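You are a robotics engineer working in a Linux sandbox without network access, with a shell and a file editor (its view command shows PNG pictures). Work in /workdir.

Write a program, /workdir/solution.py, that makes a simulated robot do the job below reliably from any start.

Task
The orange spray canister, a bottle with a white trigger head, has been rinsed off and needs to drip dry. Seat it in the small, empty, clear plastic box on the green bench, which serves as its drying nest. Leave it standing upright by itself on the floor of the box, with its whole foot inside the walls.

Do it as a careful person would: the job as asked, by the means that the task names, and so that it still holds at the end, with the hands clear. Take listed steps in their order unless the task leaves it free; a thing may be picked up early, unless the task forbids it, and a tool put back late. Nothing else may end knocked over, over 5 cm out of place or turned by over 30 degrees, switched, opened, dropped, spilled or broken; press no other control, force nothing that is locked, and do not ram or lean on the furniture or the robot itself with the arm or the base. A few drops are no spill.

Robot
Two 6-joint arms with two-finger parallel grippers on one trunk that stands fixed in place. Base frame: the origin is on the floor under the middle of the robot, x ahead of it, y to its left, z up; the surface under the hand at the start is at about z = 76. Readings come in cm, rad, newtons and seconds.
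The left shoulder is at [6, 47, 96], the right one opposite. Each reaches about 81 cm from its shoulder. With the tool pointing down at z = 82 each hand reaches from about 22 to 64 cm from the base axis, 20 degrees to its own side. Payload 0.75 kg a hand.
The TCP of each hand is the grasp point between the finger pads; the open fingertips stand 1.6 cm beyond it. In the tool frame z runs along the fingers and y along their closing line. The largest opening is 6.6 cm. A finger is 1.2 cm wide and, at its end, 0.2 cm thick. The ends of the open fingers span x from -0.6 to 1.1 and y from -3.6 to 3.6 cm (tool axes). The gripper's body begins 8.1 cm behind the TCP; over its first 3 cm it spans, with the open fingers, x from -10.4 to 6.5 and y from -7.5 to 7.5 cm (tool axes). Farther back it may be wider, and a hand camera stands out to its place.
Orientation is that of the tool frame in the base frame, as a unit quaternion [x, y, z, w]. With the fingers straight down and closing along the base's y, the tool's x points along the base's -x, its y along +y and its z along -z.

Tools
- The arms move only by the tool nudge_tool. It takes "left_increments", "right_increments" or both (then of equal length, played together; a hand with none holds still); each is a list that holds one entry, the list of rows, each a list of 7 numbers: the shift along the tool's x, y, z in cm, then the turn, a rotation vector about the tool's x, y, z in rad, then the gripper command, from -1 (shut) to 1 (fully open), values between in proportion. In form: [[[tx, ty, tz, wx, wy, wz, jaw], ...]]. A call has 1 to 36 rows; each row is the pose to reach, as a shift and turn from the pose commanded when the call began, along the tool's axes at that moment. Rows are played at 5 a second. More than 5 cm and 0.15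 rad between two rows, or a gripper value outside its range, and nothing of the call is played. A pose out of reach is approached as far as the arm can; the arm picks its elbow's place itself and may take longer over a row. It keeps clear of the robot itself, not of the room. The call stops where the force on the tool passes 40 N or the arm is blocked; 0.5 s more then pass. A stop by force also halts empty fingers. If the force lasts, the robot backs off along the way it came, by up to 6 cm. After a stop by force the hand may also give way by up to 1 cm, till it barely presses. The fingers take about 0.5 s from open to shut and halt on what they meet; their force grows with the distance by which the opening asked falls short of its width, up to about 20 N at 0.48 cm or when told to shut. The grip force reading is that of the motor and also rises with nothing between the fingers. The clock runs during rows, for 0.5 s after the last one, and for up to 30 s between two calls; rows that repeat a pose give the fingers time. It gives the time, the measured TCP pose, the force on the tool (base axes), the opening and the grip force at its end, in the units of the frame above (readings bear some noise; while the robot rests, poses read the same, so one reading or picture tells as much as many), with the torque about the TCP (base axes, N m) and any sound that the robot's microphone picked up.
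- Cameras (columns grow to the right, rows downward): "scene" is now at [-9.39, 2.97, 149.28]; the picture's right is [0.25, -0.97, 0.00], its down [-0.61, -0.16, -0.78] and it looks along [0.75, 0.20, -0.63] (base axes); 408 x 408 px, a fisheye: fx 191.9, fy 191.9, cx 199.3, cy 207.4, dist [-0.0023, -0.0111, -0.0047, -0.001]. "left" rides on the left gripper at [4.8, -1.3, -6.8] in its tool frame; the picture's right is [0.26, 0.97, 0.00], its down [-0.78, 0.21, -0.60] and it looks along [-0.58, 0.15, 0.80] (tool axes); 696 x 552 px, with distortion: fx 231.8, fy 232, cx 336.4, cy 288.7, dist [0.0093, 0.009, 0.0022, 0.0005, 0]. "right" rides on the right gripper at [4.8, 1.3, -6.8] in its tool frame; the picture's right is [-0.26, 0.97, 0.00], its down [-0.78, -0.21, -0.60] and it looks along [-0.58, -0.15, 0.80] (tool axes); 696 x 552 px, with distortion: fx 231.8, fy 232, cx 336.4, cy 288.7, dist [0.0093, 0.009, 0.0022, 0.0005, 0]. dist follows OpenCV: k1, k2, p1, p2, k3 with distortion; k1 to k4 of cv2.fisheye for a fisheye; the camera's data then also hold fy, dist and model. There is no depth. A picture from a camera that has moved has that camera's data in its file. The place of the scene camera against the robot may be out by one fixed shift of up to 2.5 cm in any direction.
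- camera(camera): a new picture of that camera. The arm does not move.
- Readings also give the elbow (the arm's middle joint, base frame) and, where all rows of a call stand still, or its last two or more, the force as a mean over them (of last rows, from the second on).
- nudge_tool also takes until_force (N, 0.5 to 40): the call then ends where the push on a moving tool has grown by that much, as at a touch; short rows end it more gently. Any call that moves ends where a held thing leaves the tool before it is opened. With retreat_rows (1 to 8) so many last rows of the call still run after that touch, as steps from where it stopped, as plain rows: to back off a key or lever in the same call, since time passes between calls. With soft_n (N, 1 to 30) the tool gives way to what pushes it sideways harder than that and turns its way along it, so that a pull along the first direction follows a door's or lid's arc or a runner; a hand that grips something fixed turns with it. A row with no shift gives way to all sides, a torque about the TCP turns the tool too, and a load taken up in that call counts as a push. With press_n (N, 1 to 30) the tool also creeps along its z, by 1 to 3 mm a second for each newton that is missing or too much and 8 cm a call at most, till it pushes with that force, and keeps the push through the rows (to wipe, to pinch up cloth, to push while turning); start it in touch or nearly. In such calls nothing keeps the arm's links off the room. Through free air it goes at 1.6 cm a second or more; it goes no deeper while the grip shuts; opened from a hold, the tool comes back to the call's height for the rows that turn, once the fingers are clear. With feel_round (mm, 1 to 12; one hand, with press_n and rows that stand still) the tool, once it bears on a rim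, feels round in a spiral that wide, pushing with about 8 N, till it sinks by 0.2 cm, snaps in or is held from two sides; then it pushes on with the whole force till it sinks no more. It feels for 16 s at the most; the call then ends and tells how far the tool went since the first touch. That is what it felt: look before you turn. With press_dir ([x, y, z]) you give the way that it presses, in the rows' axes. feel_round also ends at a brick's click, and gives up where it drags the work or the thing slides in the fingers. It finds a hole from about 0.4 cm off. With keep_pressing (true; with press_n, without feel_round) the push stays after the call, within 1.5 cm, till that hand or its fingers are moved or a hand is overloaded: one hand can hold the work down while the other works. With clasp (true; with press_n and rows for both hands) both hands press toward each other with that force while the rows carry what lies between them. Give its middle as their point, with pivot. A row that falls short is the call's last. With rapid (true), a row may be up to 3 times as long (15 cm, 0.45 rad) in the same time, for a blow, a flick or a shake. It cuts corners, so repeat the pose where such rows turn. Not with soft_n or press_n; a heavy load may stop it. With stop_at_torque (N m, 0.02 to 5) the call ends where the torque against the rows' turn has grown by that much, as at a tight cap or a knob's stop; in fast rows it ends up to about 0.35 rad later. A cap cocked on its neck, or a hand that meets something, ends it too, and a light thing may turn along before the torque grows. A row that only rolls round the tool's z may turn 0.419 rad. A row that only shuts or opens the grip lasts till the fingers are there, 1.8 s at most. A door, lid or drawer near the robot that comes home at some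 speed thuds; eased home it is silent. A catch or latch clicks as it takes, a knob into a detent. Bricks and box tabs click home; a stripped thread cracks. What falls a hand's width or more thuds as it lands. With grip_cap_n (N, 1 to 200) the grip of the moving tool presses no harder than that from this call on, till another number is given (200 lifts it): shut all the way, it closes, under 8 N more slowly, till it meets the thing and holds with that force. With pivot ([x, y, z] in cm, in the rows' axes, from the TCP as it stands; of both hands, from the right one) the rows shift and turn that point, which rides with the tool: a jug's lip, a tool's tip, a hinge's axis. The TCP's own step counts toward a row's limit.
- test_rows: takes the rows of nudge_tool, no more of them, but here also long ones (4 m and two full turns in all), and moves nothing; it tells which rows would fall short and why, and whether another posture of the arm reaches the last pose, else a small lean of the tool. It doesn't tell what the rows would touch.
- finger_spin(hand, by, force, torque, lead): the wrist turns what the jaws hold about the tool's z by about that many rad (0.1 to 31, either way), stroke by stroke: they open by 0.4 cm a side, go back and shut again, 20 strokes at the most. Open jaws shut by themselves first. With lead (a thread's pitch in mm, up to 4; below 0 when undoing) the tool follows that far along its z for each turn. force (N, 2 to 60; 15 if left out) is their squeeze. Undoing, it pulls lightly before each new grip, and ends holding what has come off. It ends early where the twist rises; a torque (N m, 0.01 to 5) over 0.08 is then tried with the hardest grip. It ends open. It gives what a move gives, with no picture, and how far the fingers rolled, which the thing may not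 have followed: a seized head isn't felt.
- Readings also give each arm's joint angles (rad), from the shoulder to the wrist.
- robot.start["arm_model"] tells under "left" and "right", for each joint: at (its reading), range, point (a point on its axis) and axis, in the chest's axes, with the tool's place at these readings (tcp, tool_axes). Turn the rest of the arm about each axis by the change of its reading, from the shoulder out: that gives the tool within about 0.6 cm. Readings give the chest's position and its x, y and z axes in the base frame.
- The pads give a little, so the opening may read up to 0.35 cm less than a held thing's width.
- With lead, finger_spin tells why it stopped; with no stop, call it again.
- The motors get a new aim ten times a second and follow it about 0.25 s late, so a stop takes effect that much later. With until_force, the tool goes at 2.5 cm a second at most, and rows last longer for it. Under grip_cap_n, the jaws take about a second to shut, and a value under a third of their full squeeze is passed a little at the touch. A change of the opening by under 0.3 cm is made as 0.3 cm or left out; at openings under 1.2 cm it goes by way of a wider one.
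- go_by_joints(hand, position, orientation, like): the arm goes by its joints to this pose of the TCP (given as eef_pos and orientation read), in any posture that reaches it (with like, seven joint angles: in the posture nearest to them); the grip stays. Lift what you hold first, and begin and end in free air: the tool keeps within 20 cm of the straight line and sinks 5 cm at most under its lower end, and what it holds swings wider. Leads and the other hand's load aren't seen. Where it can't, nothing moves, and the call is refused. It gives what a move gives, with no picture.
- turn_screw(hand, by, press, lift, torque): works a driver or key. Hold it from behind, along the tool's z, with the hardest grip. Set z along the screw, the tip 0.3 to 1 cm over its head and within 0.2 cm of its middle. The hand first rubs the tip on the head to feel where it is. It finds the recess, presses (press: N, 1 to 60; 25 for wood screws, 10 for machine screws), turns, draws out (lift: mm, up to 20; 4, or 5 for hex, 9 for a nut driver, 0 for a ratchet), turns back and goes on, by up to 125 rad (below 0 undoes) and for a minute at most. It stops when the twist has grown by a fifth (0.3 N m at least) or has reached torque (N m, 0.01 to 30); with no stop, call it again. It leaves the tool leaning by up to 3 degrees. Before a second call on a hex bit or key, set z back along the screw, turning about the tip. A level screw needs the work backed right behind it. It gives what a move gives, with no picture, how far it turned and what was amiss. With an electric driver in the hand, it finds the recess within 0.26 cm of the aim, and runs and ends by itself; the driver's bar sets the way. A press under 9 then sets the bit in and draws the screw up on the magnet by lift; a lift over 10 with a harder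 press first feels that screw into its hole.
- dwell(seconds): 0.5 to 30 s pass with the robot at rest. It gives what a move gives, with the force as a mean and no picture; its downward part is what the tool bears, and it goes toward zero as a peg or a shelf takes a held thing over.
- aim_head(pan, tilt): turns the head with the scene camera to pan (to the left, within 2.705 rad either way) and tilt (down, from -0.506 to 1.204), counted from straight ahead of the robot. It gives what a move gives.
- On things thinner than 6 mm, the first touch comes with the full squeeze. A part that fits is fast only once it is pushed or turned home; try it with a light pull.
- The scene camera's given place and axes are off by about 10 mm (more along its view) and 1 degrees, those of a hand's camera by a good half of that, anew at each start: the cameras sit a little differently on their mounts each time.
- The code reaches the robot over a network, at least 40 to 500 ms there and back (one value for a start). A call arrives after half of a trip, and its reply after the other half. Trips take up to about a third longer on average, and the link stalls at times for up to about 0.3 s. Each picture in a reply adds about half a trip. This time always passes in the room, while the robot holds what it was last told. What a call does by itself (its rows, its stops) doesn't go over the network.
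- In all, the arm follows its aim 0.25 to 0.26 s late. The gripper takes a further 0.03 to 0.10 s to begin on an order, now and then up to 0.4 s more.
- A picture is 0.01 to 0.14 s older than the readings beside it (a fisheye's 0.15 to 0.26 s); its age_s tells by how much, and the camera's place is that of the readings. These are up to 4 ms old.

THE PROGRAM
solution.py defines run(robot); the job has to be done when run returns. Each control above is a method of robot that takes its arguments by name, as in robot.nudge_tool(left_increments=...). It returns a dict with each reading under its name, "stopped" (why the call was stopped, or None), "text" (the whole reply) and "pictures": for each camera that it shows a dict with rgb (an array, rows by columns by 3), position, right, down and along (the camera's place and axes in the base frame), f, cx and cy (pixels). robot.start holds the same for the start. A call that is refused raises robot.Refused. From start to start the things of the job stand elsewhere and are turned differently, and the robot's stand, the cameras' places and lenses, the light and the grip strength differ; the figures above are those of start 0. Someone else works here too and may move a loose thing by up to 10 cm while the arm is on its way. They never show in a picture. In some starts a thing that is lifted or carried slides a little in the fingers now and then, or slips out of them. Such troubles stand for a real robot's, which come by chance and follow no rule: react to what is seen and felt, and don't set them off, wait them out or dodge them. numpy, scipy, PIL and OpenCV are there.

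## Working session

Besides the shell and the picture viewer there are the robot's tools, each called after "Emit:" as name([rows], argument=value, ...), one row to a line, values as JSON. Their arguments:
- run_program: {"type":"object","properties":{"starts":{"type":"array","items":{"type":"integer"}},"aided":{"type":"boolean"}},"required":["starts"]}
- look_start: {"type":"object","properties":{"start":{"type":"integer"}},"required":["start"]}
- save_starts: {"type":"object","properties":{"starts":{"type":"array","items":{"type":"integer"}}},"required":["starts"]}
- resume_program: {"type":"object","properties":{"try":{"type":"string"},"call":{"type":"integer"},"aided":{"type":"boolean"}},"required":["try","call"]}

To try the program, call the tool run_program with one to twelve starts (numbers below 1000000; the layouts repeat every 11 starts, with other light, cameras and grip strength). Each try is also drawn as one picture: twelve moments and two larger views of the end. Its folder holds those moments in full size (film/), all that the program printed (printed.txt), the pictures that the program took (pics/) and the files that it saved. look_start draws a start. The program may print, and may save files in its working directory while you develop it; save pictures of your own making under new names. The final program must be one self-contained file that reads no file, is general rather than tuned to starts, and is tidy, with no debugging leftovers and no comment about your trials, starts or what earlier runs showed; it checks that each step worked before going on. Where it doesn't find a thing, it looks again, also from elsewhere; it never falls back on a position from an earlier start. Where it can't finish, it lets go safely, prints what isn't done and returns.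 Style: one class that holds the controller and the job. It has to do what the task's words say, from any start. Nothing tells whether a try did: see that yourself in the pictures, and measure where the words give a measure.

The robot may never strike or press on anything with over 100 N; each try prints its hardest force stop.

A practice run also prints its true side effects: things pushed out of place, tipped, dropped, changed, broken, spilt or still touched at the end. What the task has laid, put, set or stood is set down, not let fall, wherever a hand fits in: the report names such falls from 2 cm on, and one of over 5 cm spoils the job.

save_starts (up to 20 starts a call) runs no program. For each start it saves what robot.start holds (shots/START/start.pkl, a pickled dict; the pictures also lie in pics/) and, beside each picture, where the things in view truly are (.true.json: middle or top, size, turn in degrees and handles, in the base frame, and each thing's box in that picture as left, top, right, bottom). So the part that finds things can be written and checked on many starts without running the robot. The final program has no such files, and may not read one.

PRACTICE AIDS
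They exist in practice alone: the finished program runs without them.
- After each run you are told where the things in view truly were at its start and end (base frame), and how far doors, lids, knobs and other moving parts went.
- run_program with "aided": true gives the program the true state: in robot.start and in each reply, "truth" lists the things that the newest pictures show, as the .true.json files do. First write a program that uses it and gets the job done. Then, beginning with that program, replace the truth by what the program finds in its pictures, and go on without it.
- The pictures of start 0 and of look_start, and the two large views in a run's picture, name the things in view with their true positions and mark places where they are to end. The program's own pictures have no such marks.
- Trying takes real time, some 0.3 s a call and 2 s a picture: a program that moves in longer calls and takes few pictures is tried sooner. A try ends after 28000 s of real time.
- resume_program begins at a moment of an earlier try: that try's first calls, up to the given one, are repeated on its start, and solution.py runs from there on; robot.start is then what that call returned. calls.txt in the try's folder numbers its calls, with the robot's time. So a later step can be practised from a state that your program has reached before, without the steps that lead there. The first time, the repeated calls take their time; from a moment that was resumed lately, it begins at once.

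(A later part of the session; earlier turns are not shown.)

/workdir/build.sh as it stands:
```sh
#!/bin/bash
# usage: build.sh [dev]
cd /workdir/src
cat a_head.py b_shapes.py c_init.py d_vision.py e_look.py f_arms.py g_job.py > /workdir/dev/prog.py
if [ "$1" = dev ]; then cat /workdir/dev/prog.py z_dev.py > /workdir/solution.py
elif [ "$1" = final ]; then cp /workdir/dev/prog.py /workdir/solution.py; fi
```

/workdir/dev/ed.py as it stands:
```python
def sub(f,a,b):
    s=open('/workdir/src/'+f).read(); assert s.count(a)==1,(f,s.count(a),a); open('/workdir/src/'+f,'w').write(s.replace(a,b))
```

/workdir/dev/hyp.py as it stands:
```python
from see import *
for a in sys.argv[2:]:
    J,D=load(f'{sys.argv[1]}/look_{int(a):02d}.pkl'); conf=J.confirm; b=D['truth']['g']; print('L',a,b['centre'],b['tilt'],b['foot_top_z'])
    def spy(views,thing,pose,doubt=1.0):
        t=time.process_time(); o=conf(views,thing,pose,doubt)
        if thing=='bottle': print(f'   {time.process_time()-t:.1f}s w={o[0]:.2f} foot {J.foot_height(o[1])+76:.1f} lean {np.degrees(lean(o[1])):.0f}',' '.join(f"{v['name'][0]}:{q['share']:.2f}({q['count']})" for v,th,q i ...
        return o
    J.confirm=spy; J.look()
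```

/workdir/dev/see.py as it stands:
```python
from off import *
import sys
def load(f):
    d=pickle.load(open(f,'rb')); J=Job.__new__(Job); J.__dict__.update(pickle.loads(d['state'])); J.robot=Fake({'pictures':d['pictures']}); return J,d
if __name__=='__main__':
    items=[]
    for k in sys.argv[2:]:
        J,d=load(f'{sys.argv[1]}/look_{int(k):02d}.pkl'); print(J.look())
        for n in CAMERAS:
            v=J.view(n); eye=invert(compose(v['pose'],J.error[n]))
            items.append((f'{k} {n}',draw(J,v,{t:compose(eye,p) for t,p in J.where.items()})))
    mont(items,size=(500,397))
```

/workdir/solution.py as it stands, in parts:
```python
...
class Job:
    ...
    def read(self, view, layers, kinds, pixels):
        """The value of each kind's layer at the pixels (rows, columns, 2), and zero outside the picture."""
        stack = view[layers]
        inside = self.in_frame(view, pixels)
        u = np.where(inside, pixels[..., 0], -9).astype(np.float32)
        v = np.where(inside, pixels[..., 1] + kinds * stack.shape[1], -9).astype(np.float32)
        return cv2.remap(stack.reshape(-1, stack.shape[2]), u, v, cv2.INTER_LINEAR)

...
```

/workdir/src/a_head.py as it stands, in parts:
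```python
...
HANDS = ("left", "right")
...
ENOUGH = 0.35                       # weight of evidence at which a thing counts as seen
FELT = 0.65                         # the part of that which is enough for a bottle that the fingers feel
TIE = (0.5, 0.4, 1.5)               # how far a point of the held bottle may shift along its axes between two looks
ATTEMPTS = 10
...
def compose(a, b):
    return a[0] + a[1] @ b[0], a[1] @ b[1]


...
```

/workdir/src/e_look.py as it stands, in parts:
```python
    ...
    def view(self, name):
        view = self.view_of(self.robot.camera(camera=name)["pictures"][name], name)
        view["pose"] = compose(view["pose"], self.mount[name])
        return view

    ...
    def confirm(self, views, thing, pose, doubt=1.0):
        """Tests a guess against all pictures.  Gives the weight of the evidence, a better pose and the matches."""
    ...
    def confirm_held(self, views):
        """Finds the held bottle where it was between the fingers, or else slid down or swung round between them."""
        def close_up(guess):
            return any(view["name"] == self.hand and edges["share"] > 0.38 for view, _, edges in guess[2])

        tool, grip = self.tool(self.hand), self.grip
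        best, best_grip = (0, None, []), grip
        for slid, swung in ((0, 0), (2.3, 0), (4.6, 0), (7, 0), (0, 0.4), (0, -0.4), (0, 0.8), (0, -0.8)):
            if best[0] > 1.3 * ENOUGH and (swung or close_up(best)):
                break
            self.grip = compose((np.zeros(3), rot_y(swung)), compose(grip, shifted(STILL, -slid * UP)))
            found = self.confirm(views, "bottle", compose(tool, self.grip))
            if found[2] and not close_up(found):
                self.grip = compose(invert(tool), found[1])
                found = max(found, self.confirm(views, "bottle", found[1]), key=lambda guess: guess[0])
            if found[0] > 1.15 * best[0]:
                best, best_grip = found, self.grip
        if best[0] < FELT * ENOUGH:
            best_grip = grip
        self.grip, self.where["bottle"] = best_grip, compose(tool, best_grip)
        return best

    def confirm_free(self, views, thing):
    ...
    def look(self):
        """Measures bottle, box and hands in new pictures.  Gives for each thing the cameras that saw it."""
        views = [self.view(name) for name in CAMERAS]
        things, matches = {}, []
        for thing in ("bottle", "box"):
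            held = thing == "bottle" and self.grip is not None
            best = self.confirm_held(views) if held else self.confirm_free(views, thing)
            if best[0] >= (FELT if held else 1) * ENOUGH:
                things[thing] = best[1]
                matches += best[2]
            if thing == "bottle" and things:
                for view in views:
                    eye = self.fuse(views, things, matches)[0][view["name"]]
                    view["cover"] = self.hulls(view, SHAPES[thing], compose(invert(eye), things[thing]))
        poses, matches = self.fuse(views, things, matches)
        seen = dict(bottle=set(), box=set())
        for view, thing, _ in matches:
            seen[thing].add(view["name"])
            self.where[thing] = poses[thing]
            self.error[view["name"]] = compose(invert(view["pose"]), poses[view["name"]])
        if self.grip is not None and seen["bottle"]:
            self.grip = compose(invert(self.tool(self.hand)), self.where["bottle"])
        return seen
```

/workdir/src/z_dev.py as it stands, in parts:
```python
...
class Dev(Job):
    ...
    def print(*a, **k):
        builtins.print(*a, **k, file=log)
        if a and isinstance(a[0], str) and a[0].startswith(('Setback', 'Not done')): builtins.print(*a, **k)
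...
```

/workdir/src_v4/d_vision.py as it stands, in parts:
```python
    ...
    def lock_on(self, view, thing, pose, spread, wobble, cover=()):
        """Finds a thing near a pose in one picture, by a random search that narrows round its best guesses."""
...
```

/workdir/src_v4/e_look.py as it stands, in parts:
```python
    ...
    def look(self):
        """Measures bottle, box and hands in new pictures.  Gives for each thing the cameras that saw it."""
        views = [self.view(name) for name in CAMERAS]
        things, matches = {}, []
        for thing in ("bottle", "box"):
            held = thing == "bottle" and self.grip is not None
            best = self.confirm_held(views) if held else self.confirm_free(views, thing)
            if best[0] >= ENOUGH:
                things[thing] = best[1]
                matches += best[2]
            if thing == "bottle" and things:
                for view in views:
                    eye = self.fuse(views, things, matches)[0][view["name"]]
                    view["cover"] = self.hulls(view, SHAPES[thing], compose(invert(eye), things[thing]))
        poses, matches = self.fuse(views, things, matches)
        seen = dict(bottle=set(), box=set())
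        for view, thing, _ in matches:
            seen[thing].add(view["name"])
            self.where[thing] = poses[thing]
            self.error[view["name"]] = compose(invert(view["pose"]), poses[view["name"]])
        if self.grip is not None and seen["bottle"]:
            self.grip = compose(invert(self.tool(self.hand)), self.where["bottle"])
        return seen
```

```bash
cd /workdir/dev; python3 hyp.py ../runs/018_start75 39 56 | cut -c1-90; python3 see.py ../runs/018_start75 39 56
```

```text
L 39 [33.5, -3.3, 88.3] 1 [76.9, 99.7]
   0.7s w=0.23 foot 84.1 lean 4 s:0.53(61)
   0.8s w=0.22 foot 83.2 lean 4 s:0.52(58)
   0.8s w=0.26 foot 82.1 lean 3 s:0.56(63)
   1.0s w=0.65 foot 80.4 lean 3 r:0.71(33) s:0.53(59)
   1.0s w=0.63 foot 79.6 lean 2 r:0.68(33) s:0.54(59)
   0.8s w=0.68 foot 79.0 lean 2 r:0.72(34) s:0.55(61)
   0.8s w=0.69 foot 78.2 lean 2 r:0.72(33) s:0.55(61)
   1.0s w=0.66 foot 78.1 lean 2 r:0.70(31) s:0.54(61)
L 56 [32.8, -4.4, 91.2] 6 [79.5, 102.9]
   0.7s w=0.24 foot 87.2 lean 5 s:0.54(61)
   0.7s w=0.25 foot 86.2 lean 5 s:0.55(63)
   0.8s w=0.25 foot 85.0 lean 5 s:0.55(60)
   0.7s w=0.26 foot 84.3 lean 5 s:0.56(64)
   0.7s w=0.27 foot 83.0 lean 5 s:0.57(62)
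   0.6s w=0.26 foot 82.5 lean 5 s:0.56(63)
   0.7s w=0.26 foot 80.8 lean 5 s:0.56(61)
   0.6s w=0.27 foot 80.5 lean 4 s:0.57(62)
   0.6s w=0.00 foot 87.7 lean 20 
   0.7s w=0.00 foot 88.0 lean 26 
   0.9s w=0.06 foot 89.3 lean 47 r:0.36(33)
   0.9s w=0.07 foot 89.3 lean 49 r:0.37(33)
   0.7s w=0.00 foot 90.4 lean 49 
{'bottle': {'right', 'scene'}, 'box': set()}
{'bottle': {'scene'}, 'box': set()}
```

View /workdir/pics/m.png

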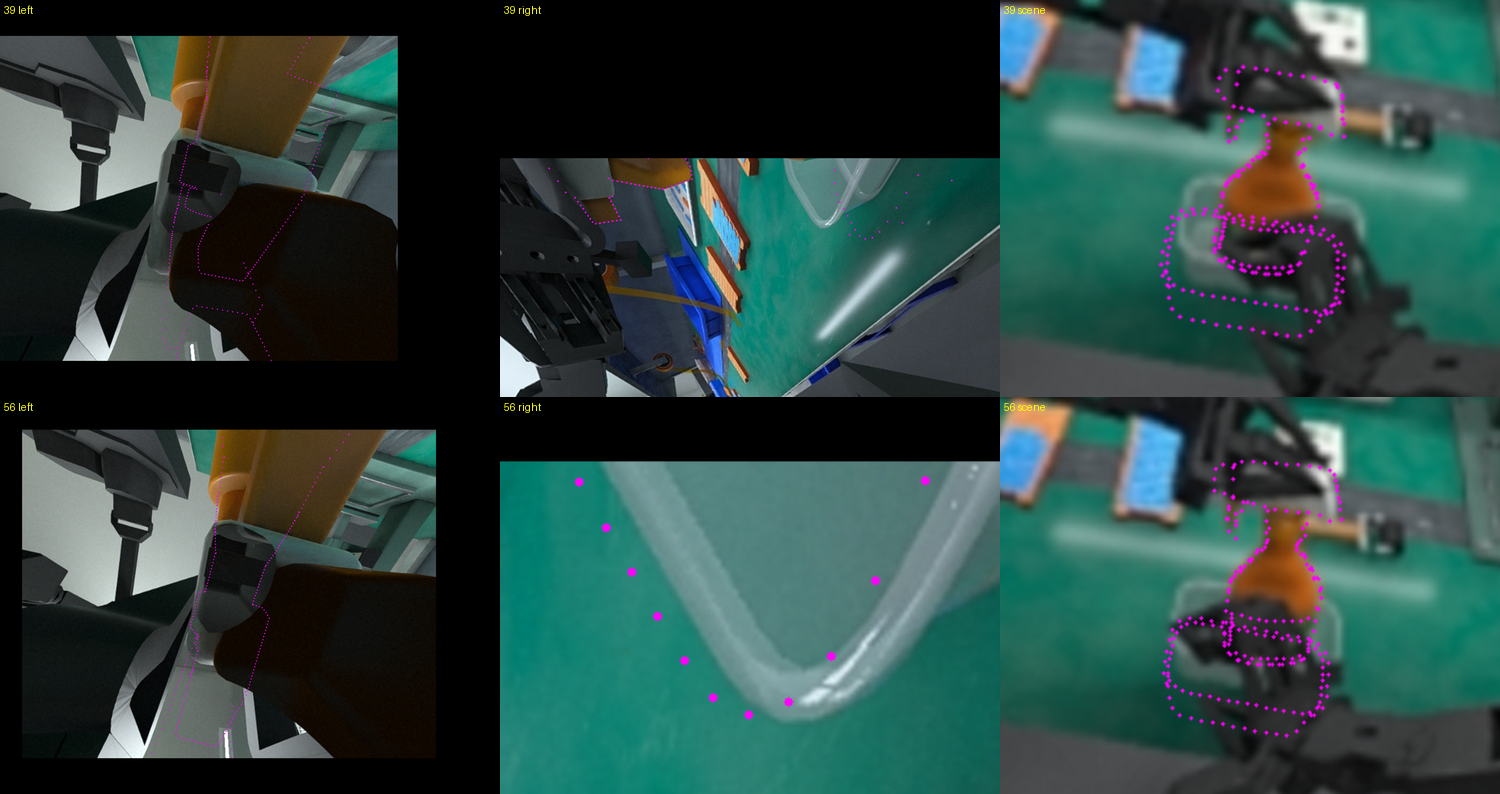

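```bash
cd /workdir/dev; python3 - <<'E'
from ed import sub
sub('e_look.py','''            if best[0] >= (FELT if held else 1) * ENOUGH:
''','''            if best[0] >= ENOUGH:
''')
sub('e_look.py','''            if found[0] > 1.15 * best[0]:
                best, best_grip = found, self.grip
        if best[0] < FELT * ENOUGH:
            best_grip = grip
        self.grip, self.where["bottle"] = best_grip, compose(tool, best_grip)
        return best
''','''            if found[0] > 1.15 * best[0]:
                best, best_grip = found, self.grip
        weight = best[0] + FELT * any(view["name"] in HANDS for view, _, _ in best[2])
        self.grip = best_grip if weight >= ENOUGH else grip
        self.where["bottle"] = compose(tool, self.grip)
        return weight, *best[1:]
''')
sub('a_head.py','FELT = 0.65                         # the part of that which is enough for a bottle that the fingers feel\n','FELT = 0.12                         # what it adds that the fingers feel the bottle which a hand\'s camera shows\n')
E
cd ..; ./build.sh; cd dev; export OMP_NUM_THREADS=1 OPENBLAS_NUM_THREADS=1; time python3 bench.py v3
```

```text
easy 108 unseen 1 foot,lean,xy,t mean [0.18 0.57 0.4  2.14] p95 [0.63 1.28 0.91 8.44]
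hard 62 unseen 4 foot,lean,xy,t mean [0.39 0.81 0.34 6.16] p95 [ 0.93  1.67  0.7  12.27]
018.75:37 - 8.1 -1 1.9 | 018.75:38 - 8.2 -0 1.8 | 018.75:39 rs 3.4 2 1.6 | 018.75:40 - 8.4 -0 1.7 | 018.75:56 - 8.7 -3 1.0 | 021.3:25 rs 1.1 2 0.2 | 021.3:30 rs 0.9 1 0.2 | 021.3:40 lrs 0.9 0 0.3 | 021.3:50 lrs 1.0 2 0.2 | 017.100:44 lrs -0.8 -2 1.0 | 008.3:32 lrs 1.0 -2 0.9 | 017.118:78 lr -0.3 1 2.7 | 008.4:07 lrs 0.5 -1 1.5 | 022.5:45 - -0.5 -1 0.5
real	5m30.726s
user	10m47.556s
sys	0m0.915s
```

```bash
cd /workdir; cat > dev/slides.py <<'E'
import re,glob
import numpy as np
tot=0
for f in sorted(glob.glob('runs/0*/log.txt')):
    if f[5:8] in ('020','021','022','023') or int(f[5:8])<8: continue
    prev=None; n=0
    for l in open(f):
        m=re.match(r'\s+#(\d+) (\w) (\w+) t=([\d.]+) \[([^\]]*)\] F\[[^\]]*\] w=([\d.]+) g=([-\d.]+)',l)
        if not m: continue
        k,h,rows,t,p,w,g=m.groups(); p=np.array(p.split(),float); w=float(w); g=float(g); t=float(t)
        if rows=='J': continue
        if prev and prev[2]>8 and prev[1]<4 and g>8 or prev and prev[2]>8 and w<1.5:
            n+=1
            if abs(w-prev[1])>.2: print(f[5:-8],'#'+k,f'call {n} rows {rows} dt {t-prev[3]:.0f} w {prev[1]}->{w} z {prev[0][2]:.0f}->{p[2]:.0f} dxy {np.linalg.norm((p-prev[0])[:2]):.0f}')
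        elif g>8: n=0; tot+=1
        prev=(p,w,g,t)
print(tot)
E
python3 dev/slides.py | awk '{split($10,a,"->"); d=a[2]-a[1]; if (NF<3 || d>0 || d<-0.45) print}'; python3 dev/slides.py | wc -l
```

```text
014_start75 #49 call 3 rows 11 dt 8 w 2.62->2.84 z 93->98 dxy 7
017_start100 #31 call 2 rows 3 dt 2 w 3.04->3.24 z 91->94 dxy 0
018_start100 #135 call 1 rows 8 dt 3 w 2.61->2.96 z 91->96 dxy 0
018_start100 #185 call 2 rows 3 dt 2 w 2.73->3.0 z 92->94 dxy 0
018_start100 #407 call 1 rows 9 dt 2 w 2.69->3.12 z 90->95 dxy 0
018_start75 #202 call 2 rows 4 dt 2 w 3.01->2.38 z 95->99 dxy 1
019_start100 #313 call 2 rows 2 dt 2 w 2.77->3.08 z 91->93 dxy 0
019_start100 #491 call 2 rows 3 dt 2 w 2.92->3.16 z 91->94 dxy 0
019_start100 #495 call 3 rows 5 dt 7 w 3.16->3.39 z 94->98 dxy 3
019_start16 #139 call 4 rows 6 dt 5 w 2.86->0.0 z 95->95 dxy 5
019_start75 #78 call 1 rows 4 dt 6 w 2.93->2.2 z 93->95 dxy 3
019_start75 #489 call 1 rows 3 dt 2 w 2.75->3.01 z 91->92 dxy 0
026_start204 #32 call 2 rows 2 dt 2 w 2.78->3.04 z 92->94 dxy 1
026_start206 #30 call 1 rows 4 dt 2 w 2.94->3.16 z 90->93 dxy 0
207
39
```

```bash
cd /workdir; ./build.sh final; awk 'length>120' solution.py | wc -l; python3 -c "import ast;ast.parse(open('solution.py').read())"; sed -n '/def confirm_held/,/def confirm_free/p' solution.py; sed -n 15,33p solution.py; grep -n "doubt" solution.py
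```

```text
0
    def confirm_held(self, views):
        """Finds the held bottle where it was between the fingers, or else slid down or swung round between them."""
        def close_up(guess):
            return any(view["name"] == self.hand and edges["share"] > 0.38 for view, _, edges in guess[2])

        tool, grip = self.tool(self.hand), self.grip
        best, best_grip = (0, None, []), grip
        for slid, swung in ((0, 0), (2.3, 0), (4.6, 0), (7, 0), (0, 0.4), (0, -0.4), (0, 0.8), (0, -0.8)):
            if best[0] > 1.3 * ENOUGH and (swung or close_up(best)):
                break
            self.grip = compose((np.zeros(3), rot_y(swung)), compose(grip, shifted(STILL, -slid * UP)))
            found = self.confirm(views, "bottle", compose(tool, self.grip))
            if found[2] and not close_up(found):
                self.grip = compose(invert(tool), found[1])
                found = max(found, self.confirm(views, "bottle", found[1]), key=lambda guess: guess[0])
            if found[0] > 1.15 * best[0]:
                best, best_grip = found, self.grip
        weight = best[0] + FELT * any(view["name"] in HANDS for view, _, _ in best[2])
        self.grip = best_grip if weight >= ENOUGH else grip
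        self.where["bottle"] = compose(tool, self.grip)
        return weight, *best[1:]

    def confirm_free(self, views, thing):
import numpy as np
from scipy.spatial.transform import Rotation

HANDS = ("left", "right")
UP = np.array([0.0, 0.0, 1.0])
CAMERAS = HANDS + ("scene",)
BENCH = 76.0                        # height of the bench
PLATE = (20.5, 84.0)                # front edge and top of the plate that the arms stand on
BOX_HEIGHT, BOX_FLOOR = 6.1, 0.4
BOTTLE_HEIGHT, NECK = 22.5, 14.7
LOW, HIGH = 3.0, BOX_HEIGHT + 2.0   # how high the foot is carried over the bench and over the box
STANDOFF, RISE = 10.0, 7.0          # how far from the grasp a hand comes in, and from how far above that
EASY_REACH = 59.0                   # farther from its shoulder a loaded arm grows too stiff to steer
STANDING, FALLEN = 0.09, 0.35       # the lean up to which the bottle may be let go, and from which it has fallen
ENOUGH = 0.35                       # weight of evidence at which a thing counts as seen
FELT = 0.12                         # what it adds that the fingers feel the bottle which a hand's camera shows
TIE = (0.5, 0.4, 1.5)               # how far a point of the held bottle may shift along its axes between two looks
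ATTEMPTS = 10
STILL = (np.zeros(3), np.eye(3))
580:    def confirm(self, views, thing, pose, doubt=1.0):
589:                _, edges = self.lock_on(view, thing, compose(view["pose"], seen), np.multiply(spread, doubt),
1087:        for doubt in (0.35, 0.7, 1.0, 1.0, 1.0):
1095:            if (height < doubt or sinks_no_more) and lean(self.where["bottle"]) < STANDING:
```

```bash
cd /workdir/dev; python3 - <<'E'
from ed import sub
sub('d_vision.py' if 'def confirm(self' in open('../src/d_vision.py').read() else 'e_look.py','def confirm(self, views, thing, pose, doubt=1.0):','def confirm(self, views, thing, pose):')
sub('e_look.py','''                _, edges = self.lock_on(view, thing, compose(view["pose"], seen), np.multiply(spread, doubt),
                                        view["wobble"], cover)
''','''                _, edges = self.lock_on(view, thing, compose(view["pose"], seen), spread, view["wobble"], cover)
''')
sub('a_head.py',"# what it adds that the fingers feel the bottle which a hand's camera shows","# weight added for a bottle that the fingers feel, if a hand's camera shows it")
E
sed -i 's/def spy(views,thing,pose,doubt=1.0)/def spy(views,thing,pose)/; s/conf(views,thing,pose,doubt)/conf(views,thing,pose)/' hyp.py
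cd ..; ./build.sh final; awk 'length>120' solution.py | wc -l; cd dev; python3 one.py ../runs/026_start206 5 6 18 28; python3 one.py ../runs/026_start204 5 14; md5sum ../solution.py
```

```text
0
5 10.2s foot 76.1 true 75.7 lean 9/10 [ 0.32  0.02 16.87] bot/l:0.42(85) bot/r:0.56(93) box/r:0.73(57) box/s:0.76(82)
6 10.1s foot 76.2 true 75.8 lean 9/10 [ 0.34  0.07 16.82] bot/l:0.43(83) bot/r:0.55(90) box/r:0.73(57) box/s:0.73(79)
18 0.9s foot 78.1 true 78.5 lean 2/1 [-0.   -0.08 14.69] bot/l:0.55(147) bot/r:0.56(105) box/r:0.74(62) box/s:0.74(80)
28 13.2s foot 83.2 true 83.4 lean 5/4 [-0.54  0.72 15.24] bot/r:0.60(172) bot/s:0.45(66) box/r:0.80(90) box/s:0.78(67)
5 3.0s foot 76.0 true 76.0 lean 0/0 [-0.22 -0.01 18.05] bot/l:0.63(139) bot/r:0.76(96) bot/s:0.63(71) box/l:0.51(22) box/r:0.82(109) box/s:0.83(90)
14 7.0s foot 83.1 true 83.2 lean 5/4 [-0.1  -0.07 15.14] bot/r:0.64(165) bot/s:0.47(67) box/r:0.80(89) box/s:0.75(66)
eee273a20a9fd2733353e43985bd2664  ../solution.py
```

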